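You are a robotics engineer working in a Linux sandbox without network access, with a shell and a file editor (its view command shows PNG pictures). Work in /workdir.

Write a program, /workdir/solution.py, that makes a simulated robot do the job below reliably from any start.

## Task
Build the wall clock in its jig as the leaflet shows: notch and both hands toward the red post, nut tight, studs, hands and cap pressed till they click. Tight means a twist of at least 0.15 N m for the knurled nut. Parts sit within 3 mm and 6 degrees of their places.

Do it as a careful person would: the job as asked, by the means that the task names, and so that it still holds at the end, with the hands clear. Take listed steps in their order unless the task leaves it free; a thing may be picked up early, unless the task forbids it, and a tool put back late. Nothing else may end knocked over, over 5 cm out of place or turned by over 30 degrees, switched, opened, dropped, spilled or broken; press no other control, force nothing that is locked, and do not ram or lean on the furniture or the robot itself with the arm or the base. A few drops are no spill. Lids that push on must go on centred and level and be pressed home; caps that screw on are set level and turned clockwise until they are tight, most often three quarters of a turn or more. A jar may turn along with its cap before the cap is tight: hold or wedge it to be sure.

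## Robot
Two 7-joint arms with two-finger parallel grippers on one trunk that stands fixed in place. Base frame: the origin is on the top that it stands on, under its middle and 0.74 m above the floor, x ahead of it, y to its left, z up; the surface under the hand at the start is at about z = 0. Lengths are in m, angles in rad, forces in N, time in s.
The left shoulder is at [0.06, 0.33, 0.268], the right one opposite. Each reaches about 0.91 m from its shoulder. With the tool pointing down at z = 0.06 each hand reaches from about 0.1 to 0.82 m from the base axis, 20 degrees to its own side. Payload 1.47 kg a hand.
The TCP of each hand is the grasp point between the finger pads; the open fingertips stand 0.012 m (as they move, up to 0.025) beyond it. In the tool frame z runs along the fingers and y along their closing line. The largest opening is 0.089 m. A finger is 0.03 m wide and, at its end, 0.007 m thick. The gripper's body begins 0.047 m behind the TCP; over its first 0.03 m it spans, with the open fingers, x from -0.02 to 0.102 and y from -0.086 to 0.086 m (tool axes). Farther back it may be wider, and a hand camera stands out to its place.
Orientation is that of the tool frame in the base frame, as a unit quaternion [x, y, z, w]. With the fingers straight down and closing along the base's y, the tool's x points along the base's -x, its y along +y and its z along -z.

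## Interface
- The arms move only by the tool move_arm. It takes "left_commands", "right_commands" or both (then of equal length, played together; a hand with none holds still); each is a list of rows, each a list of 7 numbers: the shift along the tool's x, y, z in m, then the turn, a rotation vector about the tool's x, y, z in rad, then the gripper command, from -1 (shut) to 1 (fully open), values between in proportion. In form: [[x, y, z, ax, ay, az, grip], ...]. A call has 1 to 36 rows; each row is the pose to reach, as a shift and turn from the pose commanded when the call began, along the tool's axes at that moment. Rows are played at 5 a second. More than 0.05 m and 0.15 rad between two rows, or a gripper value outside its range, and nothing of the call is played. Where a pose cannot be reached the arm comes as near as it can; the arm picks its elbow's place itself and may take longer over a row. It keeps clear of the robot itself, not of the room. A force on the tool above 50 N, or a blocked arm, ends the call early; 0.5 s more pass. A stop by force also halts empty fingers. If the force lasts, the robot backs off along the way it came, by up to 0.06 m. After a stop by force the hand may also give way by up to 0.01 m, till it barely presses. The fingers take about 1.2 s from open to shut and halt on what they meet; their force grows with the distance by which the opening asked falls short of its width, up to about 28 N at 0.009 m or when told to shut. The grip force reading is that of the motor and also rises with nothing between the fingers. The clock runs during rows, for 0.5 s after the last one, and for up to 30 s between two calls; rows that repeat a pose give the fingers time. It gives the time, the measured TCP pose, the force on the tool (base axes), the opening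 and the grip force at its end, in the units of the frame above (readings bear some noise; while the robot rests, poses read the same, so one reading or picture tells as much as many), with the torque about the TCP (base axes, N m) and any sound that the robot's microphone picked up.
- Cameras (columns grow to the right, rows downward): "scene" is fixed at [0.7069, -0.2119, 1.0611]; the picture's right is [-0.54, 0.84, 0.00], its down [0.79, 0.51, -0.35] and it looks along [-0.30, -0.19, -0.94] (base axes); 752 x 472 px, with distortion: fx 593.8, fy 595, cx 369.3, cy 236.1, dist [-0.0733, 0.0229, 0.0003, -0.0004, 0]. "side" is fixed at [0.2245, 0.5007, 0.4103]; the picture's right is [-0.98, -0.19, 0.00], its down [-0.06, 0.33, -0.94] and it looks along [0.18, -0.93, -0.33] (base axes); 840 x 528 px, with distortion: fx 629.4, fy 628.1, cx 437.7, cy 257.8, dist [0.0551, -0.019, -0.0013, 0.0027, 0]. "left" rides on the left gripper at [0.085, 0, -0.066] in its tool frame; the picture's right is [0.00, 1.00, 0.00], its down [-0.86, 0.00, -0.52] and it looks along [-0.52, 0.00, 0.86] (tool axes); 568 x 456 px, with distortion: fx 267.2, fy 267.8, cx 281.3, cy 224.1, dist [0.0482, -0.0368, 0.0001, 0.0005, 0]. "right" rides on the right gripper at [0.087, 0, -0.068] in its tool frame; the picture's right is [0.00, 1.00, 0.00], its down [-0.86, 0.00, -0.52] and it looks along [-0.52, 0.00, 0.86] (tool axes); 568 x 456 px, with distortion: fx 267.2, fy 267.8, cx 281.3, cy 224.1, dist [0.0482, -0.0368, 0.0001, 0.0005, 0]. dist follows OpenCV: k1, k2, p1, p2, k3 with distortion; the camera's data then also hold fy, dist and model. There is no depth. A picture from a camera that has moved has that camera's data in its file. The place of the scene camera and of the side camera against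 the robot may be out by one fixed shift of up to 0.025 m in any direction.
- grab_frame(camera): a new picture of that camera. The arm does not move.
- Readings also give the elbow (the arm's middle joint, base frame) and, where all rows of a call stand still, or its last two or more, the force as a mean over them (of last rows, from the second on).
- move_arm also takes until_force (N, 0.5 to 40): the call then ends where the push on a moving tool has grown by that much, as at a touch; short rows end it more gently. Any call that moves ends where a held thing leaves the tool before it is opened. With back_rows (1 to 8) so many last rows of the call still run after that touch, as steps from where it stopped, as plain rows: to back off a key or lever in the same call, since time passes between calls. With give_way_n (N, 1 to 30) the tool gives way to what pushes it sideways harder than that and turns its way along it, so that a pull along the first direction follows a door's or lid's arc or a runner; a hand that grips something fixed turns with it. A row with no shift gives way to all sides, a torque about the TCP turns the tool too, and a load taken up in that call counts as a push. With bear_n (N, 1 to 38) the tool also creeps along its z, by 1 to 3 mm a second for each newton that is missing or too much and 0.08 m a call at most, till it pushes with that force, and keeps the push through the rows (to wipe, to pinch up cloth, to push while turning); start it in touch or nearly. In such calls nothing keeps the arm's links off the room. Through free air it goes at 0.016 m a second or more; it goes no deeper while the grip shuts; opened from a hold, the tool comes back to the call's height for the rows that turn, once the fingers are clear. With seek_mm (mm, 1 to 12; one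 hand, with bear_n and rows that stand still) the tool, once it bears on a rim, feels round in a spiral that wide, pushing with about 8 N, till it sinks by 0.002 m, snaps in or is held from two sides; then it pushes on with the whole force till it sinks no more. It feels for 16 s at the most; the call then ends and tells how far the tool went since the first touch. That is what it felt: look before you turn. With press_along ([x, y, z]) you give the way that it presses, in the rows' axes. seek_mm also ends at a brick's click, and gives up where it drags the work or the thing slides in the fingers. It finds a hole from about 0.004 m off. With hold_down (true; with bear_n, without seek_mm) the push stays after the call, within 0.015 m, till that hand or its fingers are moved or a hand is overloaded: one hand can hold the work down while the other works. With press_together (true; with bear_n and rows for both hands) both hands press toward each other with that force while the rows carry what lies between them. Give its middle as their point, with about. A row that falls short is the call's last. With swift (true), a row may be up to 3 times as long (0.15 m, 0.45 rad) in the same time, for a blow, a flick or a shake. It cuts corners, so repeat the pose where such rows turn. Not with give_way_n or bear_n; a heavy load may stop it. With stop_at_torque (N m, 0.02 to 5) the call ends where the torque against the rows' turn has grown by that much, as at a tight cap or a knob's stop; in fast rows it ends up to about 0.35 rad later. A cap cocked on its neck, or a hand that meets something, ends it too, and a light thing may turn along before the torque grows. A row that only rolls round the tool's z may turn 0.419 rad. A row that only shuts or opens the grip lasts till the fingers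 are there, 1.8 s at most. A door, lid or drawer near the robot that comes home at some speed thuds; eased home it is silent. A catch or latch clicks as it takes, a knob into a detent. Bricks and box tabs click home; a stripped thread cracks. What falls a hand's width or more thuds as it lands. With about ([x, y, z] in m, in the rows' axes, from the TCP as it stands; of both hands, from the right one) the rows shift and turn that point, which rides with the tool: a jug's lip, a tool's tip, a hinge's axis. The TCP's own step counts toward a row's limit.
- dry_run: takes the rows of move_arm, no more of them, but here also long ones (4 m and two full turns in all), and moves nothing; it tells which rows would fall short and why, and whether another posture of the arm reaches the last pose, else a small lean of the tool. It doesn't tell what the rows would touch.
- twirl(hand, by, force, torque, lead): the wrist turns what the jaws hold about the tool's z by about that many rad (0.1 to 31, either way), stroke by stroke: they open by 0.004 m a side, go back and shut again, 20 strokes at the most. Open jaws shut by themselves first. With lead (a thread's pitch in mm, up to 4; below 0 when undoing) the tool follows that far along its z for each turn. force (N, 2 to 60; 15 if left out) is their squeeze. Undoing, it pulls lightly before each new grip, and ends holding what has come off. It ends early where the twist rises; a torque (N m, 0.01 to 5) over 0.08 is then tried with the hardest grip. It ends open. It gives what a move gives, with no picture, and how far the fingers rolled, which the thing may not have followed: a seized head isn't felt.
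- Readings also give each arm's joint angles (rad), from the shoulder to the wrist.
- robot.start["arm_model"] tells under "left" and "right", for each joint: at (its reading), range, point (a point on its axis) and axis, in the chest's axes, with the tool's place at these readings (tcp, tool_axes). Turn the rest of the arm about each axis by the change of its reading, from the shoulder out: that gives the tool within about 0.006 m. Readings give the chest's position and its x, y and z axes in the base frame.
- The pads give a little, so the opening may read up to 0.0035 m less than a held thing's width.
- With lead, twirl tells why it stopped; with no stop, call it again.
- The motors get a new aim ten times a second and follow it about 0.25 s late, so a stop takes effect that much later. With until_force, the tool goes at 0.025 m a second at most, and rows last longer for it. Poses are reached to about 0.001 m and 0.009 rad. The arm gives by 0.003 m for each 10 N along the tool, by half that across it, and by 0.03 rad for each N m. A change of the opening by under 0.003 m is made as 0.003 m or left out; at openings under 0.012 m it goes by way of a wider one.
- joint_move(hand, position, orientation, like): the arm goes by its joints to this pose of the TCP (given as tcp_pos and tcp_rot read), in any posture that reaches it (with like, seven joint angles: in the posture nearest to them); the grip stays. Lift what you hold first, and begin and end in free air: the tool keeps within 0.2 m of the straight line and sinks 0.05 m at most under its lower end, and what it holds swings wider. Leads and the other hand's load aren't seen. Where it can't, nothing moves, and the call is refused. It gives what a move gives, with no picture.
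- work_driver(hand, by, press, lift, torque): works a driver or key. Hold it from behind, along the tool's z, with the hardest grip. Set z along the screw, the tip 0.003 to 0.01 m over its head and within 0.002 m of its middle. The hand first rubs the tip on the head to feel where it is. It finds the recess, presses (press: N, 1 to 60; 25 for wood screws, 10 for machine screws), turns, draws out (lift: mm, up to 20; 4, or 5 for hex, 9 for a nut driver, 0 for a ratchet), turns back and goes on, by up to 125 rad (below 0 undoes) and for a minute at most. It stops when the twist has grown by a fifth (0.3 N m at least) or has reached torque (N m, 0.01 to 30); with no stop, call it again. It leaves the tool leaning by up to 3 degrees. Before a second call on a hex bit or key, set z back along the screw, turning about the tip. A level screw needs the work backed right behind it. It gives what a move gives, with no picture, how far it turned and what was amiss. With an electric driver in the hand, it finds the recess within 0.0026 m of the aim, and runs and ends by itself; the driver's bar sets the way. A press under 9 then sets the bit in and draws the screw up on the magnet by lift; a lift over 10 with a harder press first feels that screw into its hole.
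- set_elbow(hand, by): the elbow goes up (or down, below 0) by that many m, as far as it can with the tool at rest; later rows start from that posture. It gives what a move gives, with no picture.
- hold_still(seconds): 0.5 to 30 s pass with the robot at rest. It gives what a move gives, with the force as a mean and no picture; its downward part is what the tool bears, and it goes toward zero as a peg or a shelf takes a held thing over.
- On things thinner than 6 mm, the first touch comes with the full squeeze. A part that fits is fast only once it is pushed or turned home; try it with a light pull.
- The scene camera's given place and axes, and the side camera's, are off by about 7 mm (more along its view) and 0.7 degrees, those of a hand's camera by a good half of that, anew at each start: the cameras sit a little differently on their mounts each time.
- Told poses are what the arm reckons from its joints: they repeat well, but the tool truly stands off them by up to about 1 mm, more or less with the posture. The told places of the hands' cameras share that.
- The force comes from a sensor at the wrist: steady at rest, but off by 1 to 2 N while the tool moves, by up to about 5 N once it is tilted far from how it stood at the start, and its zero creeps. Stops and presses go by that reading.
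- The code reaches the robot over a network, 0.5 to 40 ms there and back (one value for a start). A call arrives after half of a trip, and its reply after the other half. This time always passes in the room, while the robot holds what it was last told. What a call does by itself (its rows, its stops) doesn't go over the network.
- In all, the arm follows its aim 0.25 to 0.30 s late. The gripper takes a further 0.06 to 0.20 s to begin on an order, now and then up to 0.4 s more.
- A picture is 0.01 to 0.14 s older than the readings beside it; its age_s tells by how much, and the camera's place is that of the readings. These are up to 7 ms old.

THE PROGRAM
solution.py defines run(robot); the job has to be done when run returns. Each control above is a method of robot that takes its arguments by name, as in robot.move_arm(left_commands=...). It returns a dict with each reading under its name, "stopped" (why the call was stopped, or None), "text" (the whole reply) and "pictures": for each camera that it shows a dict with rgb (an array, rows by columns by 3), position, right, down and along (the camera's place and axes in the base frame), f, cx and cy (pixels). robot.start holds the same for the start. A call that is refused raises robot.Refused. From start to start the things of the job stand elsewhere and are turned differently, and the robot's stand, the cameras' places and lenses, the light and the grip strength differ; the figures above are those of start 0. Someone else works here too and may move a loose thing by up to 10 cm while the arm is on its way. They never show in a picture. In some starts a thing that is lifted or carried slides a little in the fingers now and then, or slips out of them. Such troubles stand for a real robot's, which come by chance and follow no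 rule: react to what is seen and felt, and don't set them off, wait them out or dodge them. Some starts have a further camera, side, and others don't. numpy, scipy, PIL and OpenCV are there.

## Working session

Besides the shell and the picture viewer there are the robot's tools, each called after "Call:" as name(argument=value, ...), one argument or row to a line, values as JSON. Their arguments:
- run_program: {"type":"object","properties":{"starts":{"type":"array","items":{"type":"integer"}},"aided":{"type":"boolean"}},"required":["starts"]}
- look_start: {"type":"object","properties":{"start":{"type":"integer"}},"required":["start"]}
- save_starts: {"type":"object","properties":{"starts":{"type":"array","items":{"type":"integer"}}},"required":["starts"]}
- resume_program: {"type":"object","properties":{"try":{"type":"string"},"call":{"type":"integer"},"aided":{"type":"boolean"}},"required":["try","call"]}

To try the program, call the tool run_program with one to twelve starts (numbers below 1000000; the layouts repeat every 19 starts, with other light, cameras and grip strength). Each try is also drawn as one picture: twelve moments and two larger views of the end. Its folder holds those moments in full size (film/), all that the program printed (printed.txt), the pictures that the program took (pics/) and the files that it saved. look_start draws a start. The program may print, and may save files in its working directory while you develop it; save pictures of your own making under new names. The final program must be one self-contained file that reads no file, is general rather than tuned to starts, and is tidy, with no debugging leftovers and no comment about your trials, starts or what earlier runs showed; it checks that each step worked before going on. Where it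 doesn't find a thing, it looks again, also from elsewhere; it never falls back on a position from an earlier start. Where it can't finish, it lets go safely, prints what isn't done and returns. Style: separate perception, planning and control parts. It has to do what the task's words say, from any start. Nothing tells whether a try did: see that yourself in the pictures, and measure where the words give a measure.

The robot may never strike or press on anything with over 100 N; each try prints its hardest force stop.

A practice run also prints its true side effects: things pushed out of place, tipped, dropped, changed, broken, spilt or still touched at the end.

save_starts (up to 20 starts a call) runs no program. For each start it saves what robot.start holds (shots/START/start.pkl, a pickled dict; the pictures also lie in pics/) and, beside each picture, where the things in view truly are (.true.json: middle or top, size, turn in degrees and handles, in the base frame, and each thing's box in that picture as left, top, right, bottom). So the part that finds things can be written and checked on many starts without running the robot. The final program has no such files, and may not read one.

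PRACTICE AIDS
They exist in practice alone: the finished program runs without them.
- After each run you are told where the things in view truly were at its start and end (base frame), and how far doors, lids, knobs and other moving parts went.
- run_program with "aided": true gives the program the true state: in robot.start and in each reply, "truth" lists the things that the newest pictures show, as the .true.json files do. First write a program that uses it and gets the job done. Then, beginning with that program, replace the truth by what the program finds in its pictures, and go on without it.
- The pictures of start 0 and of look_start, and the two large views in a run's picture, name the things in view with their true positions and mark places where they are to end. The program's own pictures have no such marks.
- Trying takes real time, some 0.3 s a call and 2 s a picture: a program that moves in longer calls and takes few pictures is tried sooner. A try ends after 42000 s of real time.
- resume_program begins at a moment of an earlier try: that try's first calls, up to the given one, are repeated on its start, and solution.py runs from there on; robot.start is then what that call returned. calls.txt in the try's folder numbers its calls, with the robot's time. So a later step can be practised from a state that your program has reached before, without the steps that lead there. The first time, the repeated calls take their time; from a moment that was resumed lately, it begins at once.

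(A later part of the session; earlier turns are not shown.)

```bash
cd /workdir && cat src/32_bench.py src/34_grasps.py src/40_control.py
```

```text
def viewpoint(target, distance, azimuth, elevation):
    """The tool pose from which the hand camera sees a target, well clear of the fingers in the picture."""
    tool = hand_down(np.zeros(3), azimuth, np.pi / 2 - elevation - CAMERA_SLANT + 0.21)
    eye = target + distance * (heading(azimuth) * np.cos(elevation) + Z * np.sin(elevation))
    return shifted(tool, eye - place(tool, CAMERA_PLACE))


def leaflet_solid(leaflet, spare=0.0):
    length = LEAFLET_TOP * np.hypot(1, LEAFLET_SLOPE)
    return Box.spanning(leaflet @ make_pose(turn=np.arctan(LEAFLET_SLOPE) * Y),
                        (-0.003, -LEAFLET_HALF_WIDTH - 0.005 - spare, 0), (0.2, LEAFLET_HALF_WIDTH + 0.005 + spare, length + 0.01))


class Bench:
    """What is known of the things on the bench. The work area is laid out in the jig's frame."""

    AREA_LOW, AREA_HIGH = (-0.31, -0.58), (0.31, 0.4)

    def __init__(self, jig):
        self.jig = self.shaft = jig
        self.board = self.leaflet = self.stand = None
        self.face = None  # while it lies on its stand
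        self.dial = None  # the face once it is in the jig
        self.fittings = []  # solids of what has been mounted above the face
        self.waiting = {}  # poses of the parts that came on the board
        self.loose = []
        self.reserved = []  # space that loose parts have to stay out of
        self.other_arm = []

    def room(self):
        """The bench top, the robot's trunk, and the space round the work area, which is taken to be occupied."""
        return [Box.spanning(np.eye(4), (-2, -2, -1), (2, 2, 0)),
                Column(np.zeros(2), 0.025, 0, 1), Column(np.zeros(2), 0.052, 0, 0.085),
                Box.spanning(np.eye(4), (-0.13, -0.032, 0.08), (0.072, 0.032, 0.112)),
                Box.spanning(self.jig, (0.46, -2, 0), (1, 2, 2)),
                Box.spanning(self.jig, (-0.1, 0.42, 0), (1, 2, 0.06)), Box.spanning(self.jig, (-0.12, 0.58, 0), (1, 2, 0.3))]

    def things(self, but=None):
        """The things of the job, apart from the loose parts."""
        solids = jig_solids(self.jig) + self.fittings
        solids += [solid for part, pose in self.waiting.items() if part is not but for solid in part_solids(part, pose)]
        if self.board is not None:
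            solids += board_solids(self.board)
        if self.leaflet is not None:
            solids.append(leaflet_solid(self.leaflet))
        if self.stand is not None:
            solids.append(Column(self.stand, STAND_RADIUS, 0, STAND_TOP))
        for face in (self.face, self.dial):
            if face is not None and face is not but:
                solids.append(Column(face[:2, 3], FACE_RADIUS, face[2, 3] - FACE_THICKNESS, face[2, 3]))
        return solids

    def obstacles(self, but=None):
        solids = self.room() + self.things(but) + self.other_arm + [item.ball for item in self.loose if item is not but]
        if self.leaflet is None:
            solids.append(leaflet_solid(self.jig @ flat_pose(0.12, 0), 0.15))
        if self.board is None or self.stand is None:
            solids.append(Box.spanning(self.jig, (*self.AREA_LOW, 0), (*self.AREA_HIGH, 0.05)))
        return solids

    def level(self, points):
        """The height of the surface on which a loose part would lie at these points."""
        points = np.asarray(points, float)
        level = np.zeros(points.shape[:-1])
        for solid in jig_solids(self.jig)[:1] + (board_solids(self.board)[:1] if self.board is not None else []):
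            inside = solid.distance(points * (1, 1, 0) + solid.pose[2, 3] * Z) < 0
            level = np.where(inside, 2 * solid.half[2], level)
        return level

    def surface(self, cell, low=AREA_LOW, high=AREA_HIGH):
        """A grid of points on the surfaces of a part of the work area."""
        steps = [np.arange(start, end, cell) for start, end in zip(low, high)]
        grid = place(self.jig, np.stack(np.meshgrid(*steps, [0.0], indexing="ij"), -1)[:, :, 0])
        grid[..., 2] = self.level(grid)
        return grid

    def in_the_way(self, item):
        """Whether a loose part lies where the face would hinder its pick, or where the hand has to pass."""
        room = 0.17 if item.body is STUD_BODY else 0.135
        return (np.linalg.norm((item.centre - self.jig[:3, 3])[:2]) < room
                or distance_to(self.reserved, item.centre) < item.body.reach + 0.006)

    def free_spots(self, near, shoulder):
        """Open spots on the bench top, within easy reach, at which to put a loose part down; the nearest first."""
        spots = self.surface(0.02, (-0.24, -0.52), (0.3, 0.36)).reshape(-1, 3)
        solids = self.obstacles()[1:] + [Column(shoulder, 0.068, 0, 1)]
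        reach = np.linalg.norm((spots - shoulder)[:, :2], axis=1)
        spots = spots[(distance_to(solids + self.reserved, spots + 0.008 * Z) > 0.042) & (distance_to(solids, spots + 0.17 * Z) > 0.11)
                      & (np.linalg.norm(spots - self.jig[:3, 3], axis=1) > 0.19) & (reach > 0.27) & (reach < 0.72)]
        return spots[np.argsort(np.linalg.norm(spots - near, axis=1))]


# ----------------------------------------------------------------------------------------------------------------------
# Grasps
# ----------------------------------------------------------------------------------------------------------------------

TIP = fingertip(0.015)
ALL_ROUND = np.arange(12) * np.pi / 6
STUD_OFFSET = -0.0115  # a stud is held at the pads' edge, so that its pin stands clear of the fingers


@dataclass
class Grasp:
    tool: np.ndarray
    opening: float
    cost: float = 0.0

    def back(self, distance):
        return self.tool @ make_pose(-distance * Z)

    def chain(self):
        """Above the part, and at the part with enough lift for the clearance from its support not to count."""
        return [self.back(0.04), shifted(self.tool, 0.0025 * Z)]


def fingers_at(point, yaw, lean=0.0, offset=0.0):
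    """The tool pose that has a point between the fingertips, `offset` from their middle toward the camera."""
    return hand_down(point, yaw, lean) @ make_pose((-offset, 0, -TIP))


def lowest_corner(tool):
    return place(tool, [(-FINGER_HALF_WIDTH, 0, TIP), (FINGER_HALF_WIDTH, 0, TIP)])[:, 2].min()


def mounting_grasps(item, level):
    """The grasps in which a loose part can be mounted; there are none if it lies the wrong way."""
    foot = item.centre * (1, 1, 0) + (level + 0.001) * Z
    if item.body is STUD_BODY:
        tools = [fingers_at(foot, np.arctan2(item.axis[1], item.axis[0]), 0, STUD_OFFSET)] if abs(item.axis[2]) < 0.15 else []
    else:
        tools = [fingers_at(foot + 0.0015 * (item.body is CAP_BODY) * Z, yaw) for yaw in ALL_ROUND] if item.axis[2] > 0.98 else []
    return [Grasp(tool, item.body.width + 0.01) for tool in tools]


def shifting_grasps(item, level, gap, solids, count=60):
    """The best grasps of any kind, the jaws open by `gap` more than the part is wide, that keep the gripper clear."""
    body, upright = item.body, abs(item.axis[2]) > 0.97
    along = np.arctan2(item.axis[1], item.axis[0])
    turns = np.arange(48) * np.pi / 24 if upright else np.array([0, -0.2, 0.2, -0.4, 0.4] if body is STUD_BODY else [0.0])
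    spins = np.array([turned(np.eye(4), item.centre, turn * Z) for turn in turns])
    touch_line = place(item.pose, np.linspace(0, body.height, 21)[:, None] * Z)
    best_offset = STUD_OFFSET if upright and body is STUD_BODY else 0.0
    tools, costs = [], []
    for yaw, lean, offset, lift in itertools.product([0.0] if upright else [along, along + np.pi], np.arange(-3, 4) * 0.3,
                                                     (0, -0.006, 0.006, -0.0105, 0.0105, -0.013, 0.013), (0.001, 0.003, 0.005)):
        tool = fingers_at(item.centre, yaw, lean, offset)
        tool = tool @ make_pose(Z * (lowest_corner(tool) - level - lift) / np.cos(lean))
        x, _, z = place(inverse(tool), touch_line).T
        hold = body.height * np.mean((np.abs(x) < FINGER_HALF_WIDTH - 0.002) & (z < TIP - 0.002))
        if hold > 0.0035:
            tools.append(spins @ tool)
            costs.append(0.8 * abs(lean) + 25 * abs(offset - best_offset) + 150 * max(0.007 - hold, 0) + 2 * np.abs(turns) * (not upright))
    if not tools:
        return []
    tools, costs, balls = np.concatenate(tools), np.concatenate(costs), gripper_balls(body.width + gap)
    centres = np.einsum("nab,mb->nma", tools[:, :3, :3], balls[:, :3]) + tools[:, None, :3, 3] + 0.0025 * Z
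    clearance = (distance_to([solid for solid in solids if solid.distance(item.centre) < 0.3], centres) - balls[:, 3]).min(1)
    costs += 400 * np.maximum(0.003 - clearance, 0)
    chosen = {}
    for index in np.argsort(costs):
        if clearance[index] > 0.0002:
            chosen.setdefault(tuple(np.round(2.5 * tools[index, :3, ::2]).flat), Grasp(tools[index], body.width + gap, costs[index]))
    return list(chosen.values())[:count]


def setting_down(body, held):
    """Tool poses, best first, that set a part down at the origin so that it comes to rest the right way."""
    options = []
    for lean in np.arange(-23, 19) * 0.05:
        tool = hand_down(np.zeros(3), 0.0, lean)
        tool = shifted(tool, -place(tool @ held, body.middle))
        underside, upness = body.underside(tool @ held), np.arccos(abs((tool @ held)[2, 2]))
        floor = min(underside, lowest_corner(tool))
        tilt = max(np.pi / 2 - upness - 0.45 * (abs(held[2, 2]) > 0.8), 0) if body is STUD_BODY else upness
        options.append((6 * tilt + 150 * (underside - floor), shifted(tool, -floor * Z)))
    return [tool for _, tool in sorted(options, key=lambda option: option[0])[:2]]


def level_hand(position, yaw):
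    """A tool pose with the fingers level, coming from the side `yaw`, and the camera on top."""
    return hand_down(position, yaw + np.pi, -np.pi / 2)


@dataclass
class Pinch:
    """A way to take the face by its rim: at an angle from the notch, with the tool's y up (1) or down (-1)."""
    angle: float
    side: int

    OPENING, DEPTH, PITCH, TILT, LIFT = 0.018, 0.016, np.radians(22), np.radians(8), 0.075

    def tool(self, face, pitch=0.0, depth=DEPTH):
        out, up = heading(self.angle), self.side * Z
        rim = out * FACE_RADIUS - FACE_THICKNESS / 2 * Z
        flat = make_pose(rim + out * (TIP - depth), np.array([np.cross(out, up), up, -out]).T)
        return face @ turned(flat, rim, pitch * np.cross(out, Z))

    def scoop(self, face, share):
        """The stand is too low for a level hand, so the hand comes in pitched and tips the face up to meet it."""
        out = heading(self.angle)
        tipped = face @ turned(np.eye(4), -out * STAND_RADIUS - FACE_THICKNESS * Z, share * self.TILT * np.cross(out, Z))
        return self.tool(tipped, (1 - share) * self.PITCH)

    def chain(self, face, seat):
        """From before the face on its stand to behind the face on its seat."""
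        lifted, over = shifted(face, self.LIFT * Z), shifted(seat, (face[2, 3] + self.LIFT - seat[2, 3]) * Z)
        halfway = flat_pose(*(lifted + over)[:2, 3] / 2, yaw_of(lifted + over), over[2, 3])
        return [self.tool(face, self.PITCH, -0.015), self.scoop(face, 0), self.scoop(face, 1),
                *[self.tool(pose) for pose in (lifted, halfway, over, seat)], self.tool(seat, depth=-0.02)]


def notch_hook(face, turn, height, side, flip):
    """The tool pose that has one finger of the jaws, open by 0.05, in the notch of a face turned on its stand."""
    return face @ flat_pose(0, 0, turn) @ hand_down((0.1095, side * 0.0285, fingertip(0.05) + height), flip)


class HoleSearch:
    """Works out how a held part is off from the places and heights at which it was stopped on its way down.

    Each barrier is given by the height of its top, its x in the part's frame and the play that the part has on it."""

    def __init__(self, barriers, spreads):
        self.barriers = sorted(barriers, reverse=True)
        random = np.random.default_rng(0)
        self.errors = random.normal(size=(4000, 3)) * spreads * random.choice([1, 2, 4], (4000, 1))
        self.weights = np.exp(-0.3 * np.linalg.norm(self.errors / np.maximum(spreads, 1e-9), axis=1))

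    def is_through(self, height):
        return height < self.barriers[-1][0] - 0.0025

    def chances(self, offsets):
        """For each barrier, error and offset (x, y, yaw), the chance of passing."""
        x, y, yaw = np.moveaxis(self.errors + np.asarray(offsets)[..., None, :], -1, 0)
        return np.array([0.5 + 0.47 * np.tanh((play + 0.0002 - np.hypot(x, y + arm * yaw)) / 0.0003) for _, arm, play in self.barriers])

    def stopped(self, offset, height):
        """Takes a stop into account and tells the offset to try next."""
        index = int(np.argmin([abs(top - height) for top, _, _ in self.barriers]))
        chances = self.chances(offset)
        self.weights = self.weights * chances[:index].prod(0) * (1 - chances[index])
        self.weights /= self.weights.sum()
        trials = -self.errors[np.random.default_rng(0).choice(len(self.errors), 150, p=self.weights)]
        return trials[np.argmax(self.chances(trials).prod(0) @ self.weights)]


def shaft_barriers(hole, seat):
    """The steps of the shaft that a part with this hole has to pass."""
    return [(top, 0.0, max(hole - radius, 0.0003)) for radius, top in SHAFT_STEPS if top > seat + 0.002]


# ======================================================================================================================
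# Control
# ======================================================================================================================

class Arm:
    """Moves one arm and keeps its latest readings."""

    def __init__(self, robot, side):
        self.robot, self.side = robot, side
        self.reply = robot.start
        self.kinematics = Kinematics(robot.start, side)
        self.planner = Planner(self.kinematics)
        self.aim = self.pose
        self.grip = self.grip_for(self.opening)

    @property
    def pose(self):
        return make_pose(self.reading("tcp_pos"), Rotation.from_quat(self.reading("tcp_rot")).as_matrix())

    @property
    def posture(self):
        return self.reading("joint angles")

    @property
    def opening(self):
        return float(self.reading("gripper_width"))

    @property
    def force(self):
        return self.reading("wrist_force")

    def reading(self, name):
        return np.array(self.reply[f"{self.side}_{name}"], float)

    @staticmethod
    def grip_for(opening):
        return float(np.clip(2 * opening / FULL_OPENING - 1, -1, 1))

    def call(self, control, aim, **arguments):
        """Runs a control and keeps track of the commanded pose, from which the next rows count."""
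        _LOG['calls'] += 1  #DBG
        self.reply = getattr(self.robot, control)(**arguments)
        _LOG['t'] = self.reply['t']  #DBG
        miss = np.eye(4) if aim is None else inverse(aim) @ self.pose
        off_course = np.linalg.norm(miss[:3, 3]) > 0.0016 or np.linalg.norm(turn_of(miss)) > 0.02
        self.aim = self.pose if aim is None or off_course else aim
        log('   ', control, {k: v for k, v in arguments.items() if 'commands' not in k and k not in ('position', 'orientation', 'like', 'hand')} or '', 'p', mm(self.pose[:3, 3]), 'OFF %s %.3f' % (mm(miss[:3, 3]), np.linalg.norm(turn_of(miss))) if off_course else '', 'F', self.force, 'w', mm(self.opening), ' | '.join(l for l in self.reply['text'].split('\n') if not l.startswith(('t:', 'left_', 'right_', 'chest')) and 'joints allow' not in l))  #DBG
        if 'hook' in _LOG: _LOG['hook'](self)  #DBG
        return self.reply

    def play(self, poses, **options):
        """Passes the poses, one a row."""
        back = inverse(self.aim)
        rows = [[*map(float, (back @ pose)[:3, 3]), *map(float, turn_of(back @ pose)), self.grip] for pose in poses]
        return self.call("move_arm", poses[-1], **{f"{self.side}_commands": rows}, **options)

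    def line(self, target, stride=0.03, swing=0.12, about=(0, 0, 0)):
        """Poses that lead from the commanded pose to the target while the tool's point `about` goes straight."""
        start, end = self.aim @ make_pose(about), target @ make_pose(about)
        step = inverse(start) @ end
        shift, turn = step[:3, 3], turn_of(step)
        count = int(np.ceil(max(np.linalg.norm(shift) / stride, np.linalg.norm(turn) / swing, 1)))
        count = max(min(count, 34), int(np.linalg.norm(shift) / 0.04) + 1, int(np.linalg.norm(turn) / 0.13) + 1)
        return [start @ make_pose(shift * share, turn * share) @ make_pose(-np.array(about))
                for share in np.arange(1, count + 1) / count]

    def move(self, target, stride=0.03, swing=0.12, about=(0, 0, 0), rest=0, **options):
        """Goes straight to the target pose and tells whether it got there."""
        poses = self.line(target, stride, swing, about)
        reply = self.play(poses + poses[-1:] * rest, **options)
        return not reply["stopped"] and np.linalg.norm(self.pose[:3, 3] - target[:3, 3]) < 0.003

    def shift(self, shift, **options):
        return self.move(shifted(self.aim, shift), **options)

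    def settle(self, target, away, tolerance=0.00025, about=(0, 0, 0)):
        """Comes up to the target from `away` again and again until the tool's point `about` lands squarely on it."""
        axis, wanted = unit(away), place(target, about)
        aim = target
        for attempt in range(8):
            self.play(self.line(shifted(aim, away)) + [aim, aim])
            miss = place(self.pose, about) - wanted
            across = miss - axis * (miss @ axis)
            if np.linalg.norm(across) < tolerance * (1 + attempt / 6):
                break
            aim = shifted(aim, -across * (0.8 if np.linalg.norm(across) > 0.0006 else 0.35))
        return miss

    def touch(self, shift, force=3.0, stride=0.001):
        """Feels along the shift and tells whether it met something."""
        target = shifted(self.aim, shift)
        start = self.aim
        touched = bool(self.play(self.line(target, stride), until_force=force)["stopped"])
        if touched:
            way = unit(shift)
            self.aim = shifted(start, way * ((self.pose[:3, 3] - start[:3, 3]) @ way))
        return touched

    def press(self, force, travel):
        """Bears down from a touch, step by step and without sideways load, then eases off.

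        It ends at a snap, at the force, or when the tool has sunk by `travel`, and tells whether it heard the snap."""
        start, unloaded = self.aim, self.force
        compliance = self.kinematics.compliance(self.posture)
        load, snapped = np.zeros(3), False
        for _ in range(20):
            aim = shifted(self.aim, compliance @ (load * (0.7, 0.7, 0) - 4 * Z))
            reply = self.play([aim] * 3)
            load, snapped = self.force - unloaded, "snap" in reply["text"]
            log('  press', load, mm(self.pose[:3, 3] - start[:3, 3]), snapped, [k for k in reply if not k.startswith(('left', 'right'))] if snapped else '')  #DBG
            if reply["stopped"]:
                break
            self.aim = aim
            if snapped or load[2] > force or start[2, 3] - self.pose[2, 3] > travel:
                break
        self.move(start, stride=0.005)
        return snapped

    def set_opening(self, opening):
        self.grip = self.grip_for(opening)
        self.play([self.aim])

    def wait(self, seconds=0.6):
        self.call("hold_still", self.aim, seconds=seconds)

    def follow(self, route, target):
        """Passes the postures of a route by joint moves and ends at the target pose; a refused leg is halved."""
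        stops = []
        for first, last in zip(route, route[1:]):
            ends = self.kinematics.forward(np.linspace(first, last, 5))[:, :3, 3]
            length = np.linalg.norm(np.diff(ends, axis=0), axis=1).sum()
            sag = min(ends[0, 2], ends[-1, 2]) - ends[:, 2].min()
            count = int(max(length / 0.4, np.abs(last - first)[:6].max() / 1.3, min(sag / 0.02, 2))) + 1
            stops += list(np.linspace(first, last, count + 1)[1:])
        for _ in range(len(stops) + 30):
            pose = self.kinematics.forward(stops[0])[0] if len(stops) > 1 else target
            try:
                self.call("joint_move", pose, hand=self.side, position=[*map(float, pose[:3, 3])],
                          orientation=[*map(float, Rotation.from_matrix(pose[:3, :3]).as_quat())],
                          like=[*map(float, stops[0])])
            except self.robot.Refused as refusal:
                log('refused', refusal, self.posture, stops[0])  #DBG
                if np.abs(stops[0] - self.posture).max() < 0.15:
                    return False
                stops.insert(0, (stops[0] + self.posture) / 2)
                continue
            stray = np.abs(self.posture - stops.pop(0)).max()
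            if stray > 0.25: log('POSTURE differs', stray, self.posture)  #DBG
            if self.reply["stopped"] or (stops and stray > 0.6):
                return False
            if not stops:
                return True
        return False

    def picture(self, camera=None):
        camera = camera or self.side
        _LOG['calls'] += 1  #DBG
        self.grabbed = self.robot.grab_frame(camera=camera)  #DBG
        return self.grabbed["pictures"][camera]  #DBG
        return self.robot.grab_frame(camera=camera)["pictures"][camera]
```

```bash
cd /workdir && cat src/45_rig.py src/50_job.py src/60_debug.py dev/build.py dev/off.py dev/t22.py dev/e15.py
```

```text
class Rig:
    """The working arm and its camera, moving among the things on the bench."""

    def __init__(self, arm, bench):
        self.arm, self.bench = arm, bench
        self.mount = np.eye(4)
        self.load = np.zeros((0, 4))  # spheres that fill what the hand holds, in the tool frame

    def balls(self, opening=None):
        return np.r_[gripper_balls(self.arm.opening if opening is None else opening), self.load]

    def rate(self, chains, margin=0.004, opening=None, solids=None):
        """For each chain of poses, the cost of passing it and the postures along it."""
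        solids = self.bench.obstacles() if solids is None else solids
        return self.arm.planner.postures(chains, self.balls(opening), solids, self.arm.posture, margin)

    def go(self, chains, margin=0.004, bias=0.0, opening=None, solids=None):
        """Goes to the start of the best chain of poses that the arm can pass, and tells which it is, or None."""
        if not len(chains):
            return None
        rated = self.rate(chains, margin, opening, solids)
        costs = np.array([cost for cost, _ in rated]) + bias
        for index in np.argsort(costs)[:4]:
            if not np.isfinite(costs[index]):
                break
            for _ in range(2):
                route = self.arm.planner.path(self.arm.posture, rated[index][1][0], self.balls(), self.bench.obstacles())
                if route is None:
                    log('no path', index)  #DBG
                    break
                if self.arm.follow(route, chains[index][0]):
                    return index
        log('NO WAY', len(chains), np.isfinite(costs).sum())  #DBG
        return None

    def view(self, name='v'):
        self.arm.wait(0.5)
        view = View(self.arm.picture(), self.mount, self.arm.pose, self.arm.opening)
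        _snap(self, name)  #DBG
        return view

    def own_solids(self):
        """The arm's foot and links, which may stand in its own pictures."""
        centres, radii = self.arm.kinematics.balls(self.arm.posture, np.zeros((0, 4)))
        return self.arm.planner.own_base + [Ball(*ball) for ball in zip(centres[0, :7], radii)]

    def look_at(self, target, distance, azimuths=None, elevations=(1.3,), name='v'):
        """A view of a target from one of these directions, earlier elevations preferred, or None."""
        azimuths = np.arange(12) * np.pi / 6 if azimuths is None else azimuths
        options = [(viewpoint(target, distance, azimuth, elevation), 0.4 * rank)
                   for rank, elevation in enumerate(elevations) for azimuth in azimuths]
        solids = self.bench.things() + self.arm.planner.own_base
        options = [(pose, bias) for pose, bias in options if not hidden(solids, place(pose, CAMERA_PLACE), target[None], 0.001)[0]]
        if self.go([[pose] for pose, _ in options], 0.008, [bias for _, bias in options]) is None:
            return None
        return self.view(name)


# ======================================================================================================================
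# The job
# ======================================================================================================================

def find_jig(arms, pictures):
    """A first guess at the jig's pose. Where it doesn't show, the hands go up, turn and look again."""
    for attempt in range(5):
        found = []
        for camera, picture in pictures.items():
            view = View(picture, tool=arms[camera].pose if camera in arms else None)
            score, pose = search([view], JIG_MARKS, (-0.1, -0.85), (0.9, 0.85), np.arange(36) * np.pi / 18)[0]
            found.append((score + 0.2 * (camera in arms and score > 0.6), pose))
        score, pose = max(found, key=lambda result: result[0])
        log('jig', score, pose[:2, 3], np.degrees(yaw_of(pose)))  #DBG
        if score > 0.6:
            return pose
        for arm in arms.values():
            outward = np.sign(arm.kinematics.shoulder[1])
            arm.move(turned(shifted(arm.aim, 0.03 * Z), arm.aim[:3, 3], 0.6 * outward * Z), until_force=8)
            arm.wait()
        pictures = {camera: arms["left"].picture(camera) for camera in pictures}
    raise Trouble("the jig was not found")


def park(idle, working, bench):
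    """Takes the idle arm out of the way and enters it on the bench's map."""
    shoulder = idle.kinematics.shoulder
    centres, radii = working.kinematics.balls(working.posture, gripper_balls(FULL_OPENING)[-12:])
    bench.other_arm = [Ball(centre, radius + 0.02) for centre, radius in zip(centres[0], radii)]
    poses = [hand_down(shoulder * (1, 1, 0) + 0.25 * heading(yaw) + 0.42 * Z, yaw + np.pi + turn)
             for yaw in np.radians(np.arange(-120, 121, 20)) for turn in (-0.8, 0.8)]
    gaps = np.array([np.linalg.norm(pose[:3, 3] - place(bench.jig, (0, -0.25, 0.4))) for pose in poses])
    Rig(idle, bench).go([[pose] for pose in poses], 0.03, 10 * np.maximum(0.72 - gaps, 0))
    centres, radii = idle.kinematics.balls(idle.posture, np.array([(0, 0, z, 0.11) for z in (-0.05, -0.15, -0.25)]))
    bench.other_arm = [Ball(*ball) for ball in zip(centres[0], radii)] + [Column(shoulder, 0.1, 0, 0.37)]
    working.reply = idle.reply


class Job:
    def __init__(self, robot):
        self.robot = robot
        self.arm = self.rig = self.bench = None

    def get_bearings(self):
        """Finds the jig, picks the arm that works and calibrates its camera on the jig."""
        arms = {side: Arm(self.robot, side) for side in ("left", "right")}
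        self.bench = bench = Bench(find_jig(arms, self.robot.start["pictures"]))
        self.arm, idle = sorted(arms.values(), key=lambda arm: np.linalg.norm(arm.kinematics.shoulder - bench.jig[:3, 3]))
        self.rig = rig = Rig(self.arm, bench)
        _watch_over(self)  #DBG
        park(idle, self.arm, bench)
        self.arm.set_opening(0.03)
        for attempt in range(3):
            views = []
            for quarter in range(4):
                azimuths = yaw_of(bench.jig) + quarter * np.pi / 2 + np.array([0.3, 0.0, 0.6]) + 0.5 * attempt
                target = place(bench.jig, (0.012, 0.012, 0.065)) + (0.045 - 0.03 * quarter) * heading(azimuths[0] + np.pi / 2)
                view = rig.look_at(target, 0.19, azimuths, (1.3, 1.05) if quarter % 2 else (0.95, 1.2), 'jig')
                if view is not None:
                    if not views:
                        bench.jig = search([view], JIG_MARKS, (-0.08, -0.08), (0.08, 0.08), np.radians(np.arange(-15, 16, 1.5)),
                                           bench.jig, 0.002)[0][1]
                    views.append(view)
            if len(views) >= 3:
                mount, jig, support = calibrate(views, bench.jig)
                log('calib', mm(mount[:3, 3]), np.degrees(turn_of(mount)), mm(jig[:3, 3]), np.degrees(yaw_of(jig)), support, len(views))  #DBG
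                if support > 0.55:
                    rig.mount, bench.jig = mount, jig
                    return views
        raise Trouble("the jig could not be measured")

    def survey(self, views=()):
        """Adds views from above until every open spot of the work area has been seen twice."""
        bench, rig, views = self.bench, self.rig, list(views)
        spots = place(bench.jig, lattice(*[np.arange(low + 0.02, high, 0.03) for low, high in zip(bench.AREA_LOW, bench.AREA_HIGH)], 0.015))
        solids = bench.room()[1:] + bench.things() + self.arm.planner.own_base + [leaflet_solid(bench.jig @ flat_pose(0.25, 0))]
        spots = spots[distance_to(solids, spots) > 0.005]
        poses = [viewpoint(place(bench.jig, target), 0.3, azimuth, 1.4) for azimuth in np.arange(6) * np.pi / 3
                 for target in lattice((-0.14, 0.0, 0.12), (-0.42, -0.27, -0.1, 0.08, 0.24), 0.0)]
        rated = rig.rate([[pose] for pose in poses], 0.015)
        options = [(pose, cost) for pose, (cost, _) in zip(poses, rated) if cost < 1.5]

        def covered(view):
            return view.sees(spots, solids, 0.004) & (np.linalg.norm(spots - view.eye, axis=1) < 0.42)

        sample_view = views[0] if views else rig.view()
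        covers = [covered(sample_view.moved_to(pose)) for pose, _ in options]
        seen = sum(covered(view) * 1 for view in views) + np.zeros(len(spots))
        for _ in range(8):
            gains = np.array([np.mean(cover * np.select([seen == 0, seen == 1], [1.0, 0.4])) for cover in covers])
            if not len(gains) or gains.max() < 0.024:
                break
            picks = np.argsort(-gains)[:8]
            index = rig.go([[options[pick][0]] for pick in picks], 0.015, -4 * gains[picks] / gains.max())
            if index is None:
                break
            views.append(rig.view('survey'))
            seen += covers[picks[index]]
            log('survey', gains[picks[index]], np.mean(seen == 0), np.mean(seen == 1))  #DBG
        return views


def _snap(rig, name):  #DBG
    a = rig.arm; r = a.grabbed; cam = next(iter(r['pictures'])); _LOG['truth'] = r.get('truth')  #DBG
    pickle.dump({'pic': dict(r['pictures'][cam]), 'tool': a.pose if cam == a.side else None, 'tool_': a.pose, 'w': a.opening, 'truth': r.get('truth'), 'q': a.posture, 'mount': rig.mount if cam == a.side else np.eye(4), 'jig': rig.bench.jig}, open('%04d_%s.pkl' % (_LOG['calls'], name), 'wb'))  #DBG
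def _watch_over(job):  #DBG
    def hook(a):  #DBG
        if a is not job.arm: return  #DBG
        c, r = a.kinematics.balls(a.posture, np.zeros((0, 4))); b = job.bench; s = b.room() + b.things()  #DBG
        g = np.array([x.distance(c[0]) - r for x in s]); i, j = np.unravel_index(g.argmin(), g.shape)  #DBG
        if g.min() < 0.004: log('LINK CLOSE', mm(g.min()), 'solid', i, 'ball', j, a.posture)  #DBG
    _LOG['hook'] = hook  #DBG
import sys, glob, re
args=sys.argv[1:]
final='final' in args
extra=[a for a in args if a.endswith('.py')]
text=''.join(open(f).read() for f in sorted(glob.glob('/workdir/src/*.py')))
for e in extra: text+='\n'+open(e).read()
if final:
    text=''.join(l for l in text.splitlines(True) if '#DBG' not in l).rstrip()+'\n'
open('/workdir/solution.py' if 'lib' not in args else '/workdir/dev/sol.py','w').write(text)
if not extra and not final: open('/workdir/dev/sol.py','w').write(text)
compile(text,'solution','exec')
from dv import *
def tp(t,dy=0,z=0): return flat_pose(t['centre'][0],t['centre'][1],np.radians(t['yaw']+dy),z)
class Fake:
    def __init__(s,k): s.start=pickle.load(open(f'/workdir/shots/{k}/start.pkl','rb'))
def world(k):
    T=tr.truth(k); b=Bench(tjig(k)); r=Fake(k)
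    if k==16:
        vs=[View(p,tool=Arm(r,c).pose if c in('left','right') else None) for c,p in r.start['pictures'].items()]
        b.jig=b.shaft=max((search([v],JIG_MARKS,(-.1,-.85),(.9,.85),np.radians([-45,-135]))[0] for v in vs),key=lambda x:x[0])[1]
    arm=min((Arm(r,s) for s in ('left','right')),key=lambda a:np.linalg.norm(a.kinematics.shoulder-b.jig[:3,3]))
    b.board=tp(T['parts board'][0],90) if 'parts board' in T else b.jig@flat_pose(0,-.25)
    b.leaflet=tp(T['leaflet'][0],90)@flat_pose(-.0935,0) if 'leaflet' in T else b.jig@flat_pose(.2,0)
    b.face=tp(T['poured clock face'][0],90,.0465); b.stand=b.face[:2,3]
    b.waiting={p:b.board@flat_pose(*p.slot,RIDGE_TOP) for p in BOARD_PARTS}
    sh=arm.kinematics.shoulder*(1,-1,1); b.other_arm=[Column(sh,.1,0,.37)]
    for n,B in (('hour stud',STUD_BODY),('knurled nut',NUT_BODY),('white cap',CAP_BODY)):
        for t in T.get(n,[]):
            c=np.array(t['centre']); tl=np.radians(t['tilt']); y=np.radians(t['yaw'])
            if B is NUT_BODY and tl>.3:
                so=[jig_solids(b.jig)[0],board_solids(b.board)[0]]; q=c*(1,1,0)+.005*Z; g=[distance_to(so,q+1e-4*a)-distance_to(so,q) for a in (X,Y)]; y=np.arctan2(g[1],g[0])
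            ax=heading(y)*np.sin(tl)+Z*np.cos(tl)
            b.loose.append(Item(B,axis_pose(B,c+(.003*ax if B is STUD_BODY else 0),ax)))
    return Rig(arm,b)
from off import *
import re
for k in range(19):
    rig=world(k); b=rig.bench; out=[]; t0=time.time()
    for it in b.loose:
        lev=float(b.level(it.centre-.003*it.axis)); lev=.01 if it.centre[2]>.0145 and lev==0 else lev; so=b.obstacles(it); G=mounting_grasps(it,lev); tag=it.body.name+('*' if b.in_the_way(it) else '')
        c=min([x[0] for x in rig.rate([g.chain() for g in G],0.002,G[0].opening,so)]) if G else np.inf
        if c<3 and '*' not in tag: out.append('%s ok%.1f'%(tag,c)); continue
        for gap in (.008,.004,.002):
            G=shifting_grasps(it,lev,gap,so+rig.arm.planner.own_base)
            if not G: continue
            r=np.array([x[0] for x in rig.rate([g.chain() for g in G],0.0,G[0].opening,so)]); i=np.argmin(r+[g.cost for g in G])
            if np.isfinite(r[i]): break
        if not G or not np.isfinite(r[i]): out.append('%s NONE(%d)%s'%(tag,len(G),mm(place(inverse(b.jig),it.centre)))); continue
        h=inverse(G[i].tool)@it.pose; D=setting_down(it.body,h)[0]
        out.append('%s gap%d c%.1f+%.1f lean%.0f off%.0f ->t%.0f drop%.0f'%(tag,gap*1e3,G[i].cost,r[i],np.degrees(np.arccos(-G[i].tool[2,2])),place(h,it.body.middle)[0]*1e3,np.degrees(np.arccos((D@h)[2,2])),it.body.underside(D@h)*1e3))
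    print(k,len(b.free_spots(b.jig[:3,3],rig.arm.kinematics.shoulder)),' | '.join(o for o in out if 'ok0' not in o and not re.search(r'gap8 c0.[0-3]\+0.\d lean0 .*drop[01]',o)),'%.0fs'%(time.time()-t0),flush=True)
def run(robot):
    _watch(400)
    try:
        job=Job(robot); views=job.get_bearings(); views=job.survey(views); log('done',len(views))
        job.arm.picture('scene'); _snap(job.rig,'scene')
    except BaseException: log(traceback.format_exc()); print('EXC')
```

View /workdir/start0/pics/000_scene.png

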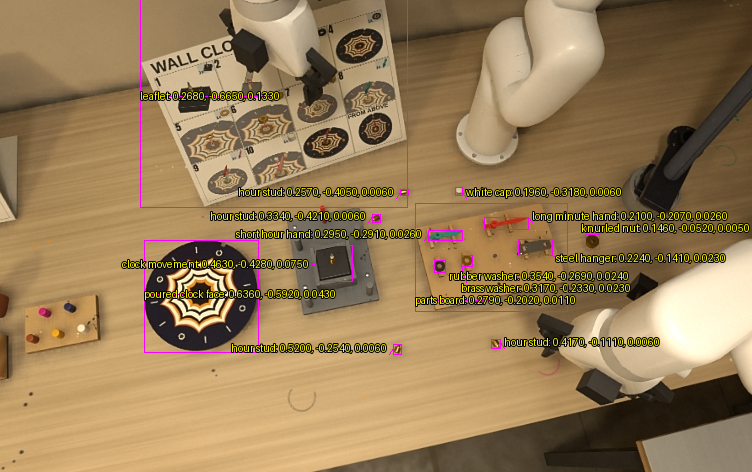

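```bash
cd /workdir && cat dev/e8.py dev/e9.py | cut -c1-260; ls dev runs
```

```text
def look_face(s,guess,reach=6):
    vs=[]
    for el in (85,62):
        if s.go([vpose(guess[:3,3],0.2,az,rad(el)) for az in rad(np.arange(0,360,45))],margin=0.01) is not None: vs.append(s.view('face'))
    s.tell('poured clock face'); t=[t for t in s.truth if t['name']=='poured clock face'][0]; guess=flat_pose(*guess[:2,3],rad(t['yaw']+90),guess[2,3])
    F,sup=fit_outline(vs,face_outline(),guess,reach=reach); log('face',mm(F[:3,3]),np.degrees(turn_of(F)),sup); return F
def go(robot):
    s=Aid2.resume(robot,'/workdir/runs/011_start0/state_spun.pk'); a=s.arm; s.n=44
    a.set_opening(0.05); tip=fingertip(0.05); turn=rad(36)
    def hook(f,h,sd,flip): return s.face@flat_pose(0,0,f*turn)@hand_down((0.0945+0.015,sd*0.0285,tip+h),flip)
    opts=[(sd,fl) for sd in (1,-1) for fl in (0,np.pi)]
    i=s.go([[hook(0,.02,*o),hook(.5,.007,*o),hook(1,.007,*o)] for o in opts],margin=0.002); o=opts[i]
    a.move(hook(0,.004,*o)); a.move(hook(0,-.007,*o),stride=0.002,until_force=3); s.view('hook')
    a.play([hook(f,-.007,*o) for f in np.linspace(0,1,16)[1:]]); s.view('hook'); a.shift(0.03*Z); s.tell('poured clock face'); s.tell('drying stand')
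    s.face=look_face(s,s.face); s.face=flat_pose(*s.face[:2,3],yaw_of(s.face),s.face[2,3]); s.scene('scene_stand'); a.wait(.5); s.save('spun')
    solids=[x for x in s.solids if x is not s.face_solid]+[Column(s.face[:3,3],.045,0,.04)]
    seat=s.jig@make_pose(0.072*Z); opts=[(p,sd) for p in rad(np.arange(0,360,10)) for sd in (1,-1)]
    pick=lambda p,sd:[pinch(s.face,p,rad(22),sd,-0.015),pinch(s.face,p,rad(22),sd,.016),pinch(tipped(s.face,p,rad(8)),p,0,sd),pinch(shifted(s.face,.075*Z),p,0,sd)]
    put=lambda p,sd:[pinch(shifted(seat,.045*Z),p,0,sd),pinch(seat,p,0,sd),pinch(seat,p,0,sd,-.015)]
    B=gripper_balls(0.018); r=a.planner.postures([pick(*o)+put(*o) for o in opts],B,solids,a.posture,0.002); i=int(np.argmin([x[0] for x in r])); p,sd=opts[i]; log('grasp',np.degrees(p),sd,r[i])
    a.set_opening(0.018); K=pick(p,sd); U=put(p,sd)
    route=a.planner.path(a.posture,r[i][1][0],B,s.solids); a.follow(route,K[0]); s.view('pinch0')
    a.move(K[1],stride=0.003,until_force=4); s.view('pinch1'); s.scene('side','side'); s.tell('poured clock face')
    def scoop(f):
        tilt=rad(8)*f; pitch=rad(22)*(1-f); F=tipped(s.face,p,tilt); T=pinch(F,p,pitch,sd)
        return shifted(T,sd*T[:3,1]*0.006*min(1,3*f)*(1-0.3*f)*0)
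    a.play([scoop(f) for f in np.linspace(0,1,13)[1:]]); s.scene('side','side'); s.tell('poured clock face')
    a.set_opening(0); a.wait(.5); s.view('pinch2'); s.tell('poured clock face'); held=inverse(K[2])@tipped(s.face,p,rad(8))
    a.move(K[3],stride=0.012,swing=0.04); s.scene('side','side'); s.tell('poured clock face')
    a.move(U[0],stride=0.02,swing=0.06); a.wait(.6); s.view('pinch3'); s.scene('scene_over'); s.tell('poured clock face'); log('expected',mm(place(inverse(s.jig),(a.pose@held)[:3,3])),np.degrees(turn_of(inverse(s.jig)@a.pose@held)))
    s.held=held; s.U=U; s.p,s.sd=p,sd; a.wait(.5); s.save('face_over')
def go(robot):
    s=Aid2.resume(robot,'/workdir/runs/012_start0/state_face_over.pk'); a=s.arm; s.n=60; held=s.held
    F=lambda:inverse(s.jig)@a.pose@held
    where=lambda:(mm(F()[:3,3]-0.006*Z),np.round(np.degrees(turn_of(F())),1),'w',mm(a.opening),'F',a.force,a.reading('wrist_torque'))
    down=[0,-s.sd,0]
    for dx,dy,dyaw,seek in ((0,0,0,0),(0,.0015,0,1),(-.001,0,0,1),(0,0,rad(2),0),(0,0,0,0)):
        T=s.jig@flat_pose(dx,dy,dyaw,0.096)@inverse(held); a.move(shifted(T,.005*Z),stride=0.005); miss=a.settle(T,0.004*Z,about=held[:3,3]); log('OFFSET',dx,dy,dyaw,mm(miss))
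        a.touch(-0.027*Z,1.5,0.001); log('   -->',*where()); s.scene(); s.tell('poured clock face')
        if seek and F()[2,3]>0.08:
            a.play([a.aim]*3,bear_n=3,seek_mm=3,press_along=down); log(a.reply['text'].split('\n')[-1][:300],*where()); s.scene(); s.tell('poured clock face')
        if s.n<66 or dyaw or dx or dy: a.shift((0.096-F()[2,3])*Z,stride=0.003)
        if dyaw: s.n=70
    a.set_opening(0.016); s.scene(); s.tell('poured clock face'); a.shift(-0.035*a.aim[:3,2],stride=0.005); a.shift(0.08*Z); s.scene(); s.tell('poured clock face'); a.wait(.5); s.save('face_done')
dev:
B0.pkl
aid.py
aid2.py
build.py
cal.pkl
cam.py
dv.py
e1.py
e10.py
e11.py
e12.py
e13.py
e14.py
e15.py
e2.py
e3.py
e4.py
e5.py
e6.py
e7.py
e8.py
e9.py
fake.py
lib0.py
mont.py
mounts.pkl
mounts2.pkl
off.py
pk.py
sol.py
summ.py
t1.py
t10.py
t11.py
t12.py
t13.py
t14.py
t15.py
t16.py
t17.py
t18.py
t19.py
t2.py
t20.py
t21.py
t22.py
t3.py
t4.py
t5.py
t6.py
t7.py
t8.py
t9.py
things.pkl
truth.py

runs:
002_start0
003_start0
004_start0
005_start0
007_start0
007_start13
008_start0
009_start0
010_start0
011_start0
012_start0
013_start0
014_start0
015_start0
016_start0
017_start0
018_start0
019_start0
020_start0
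021_start17
021_start4
022_start1
022_start10
022_start13
022_start14
022_start15
022_start18
022_start2
022_start25
022_start7
022_start8
```

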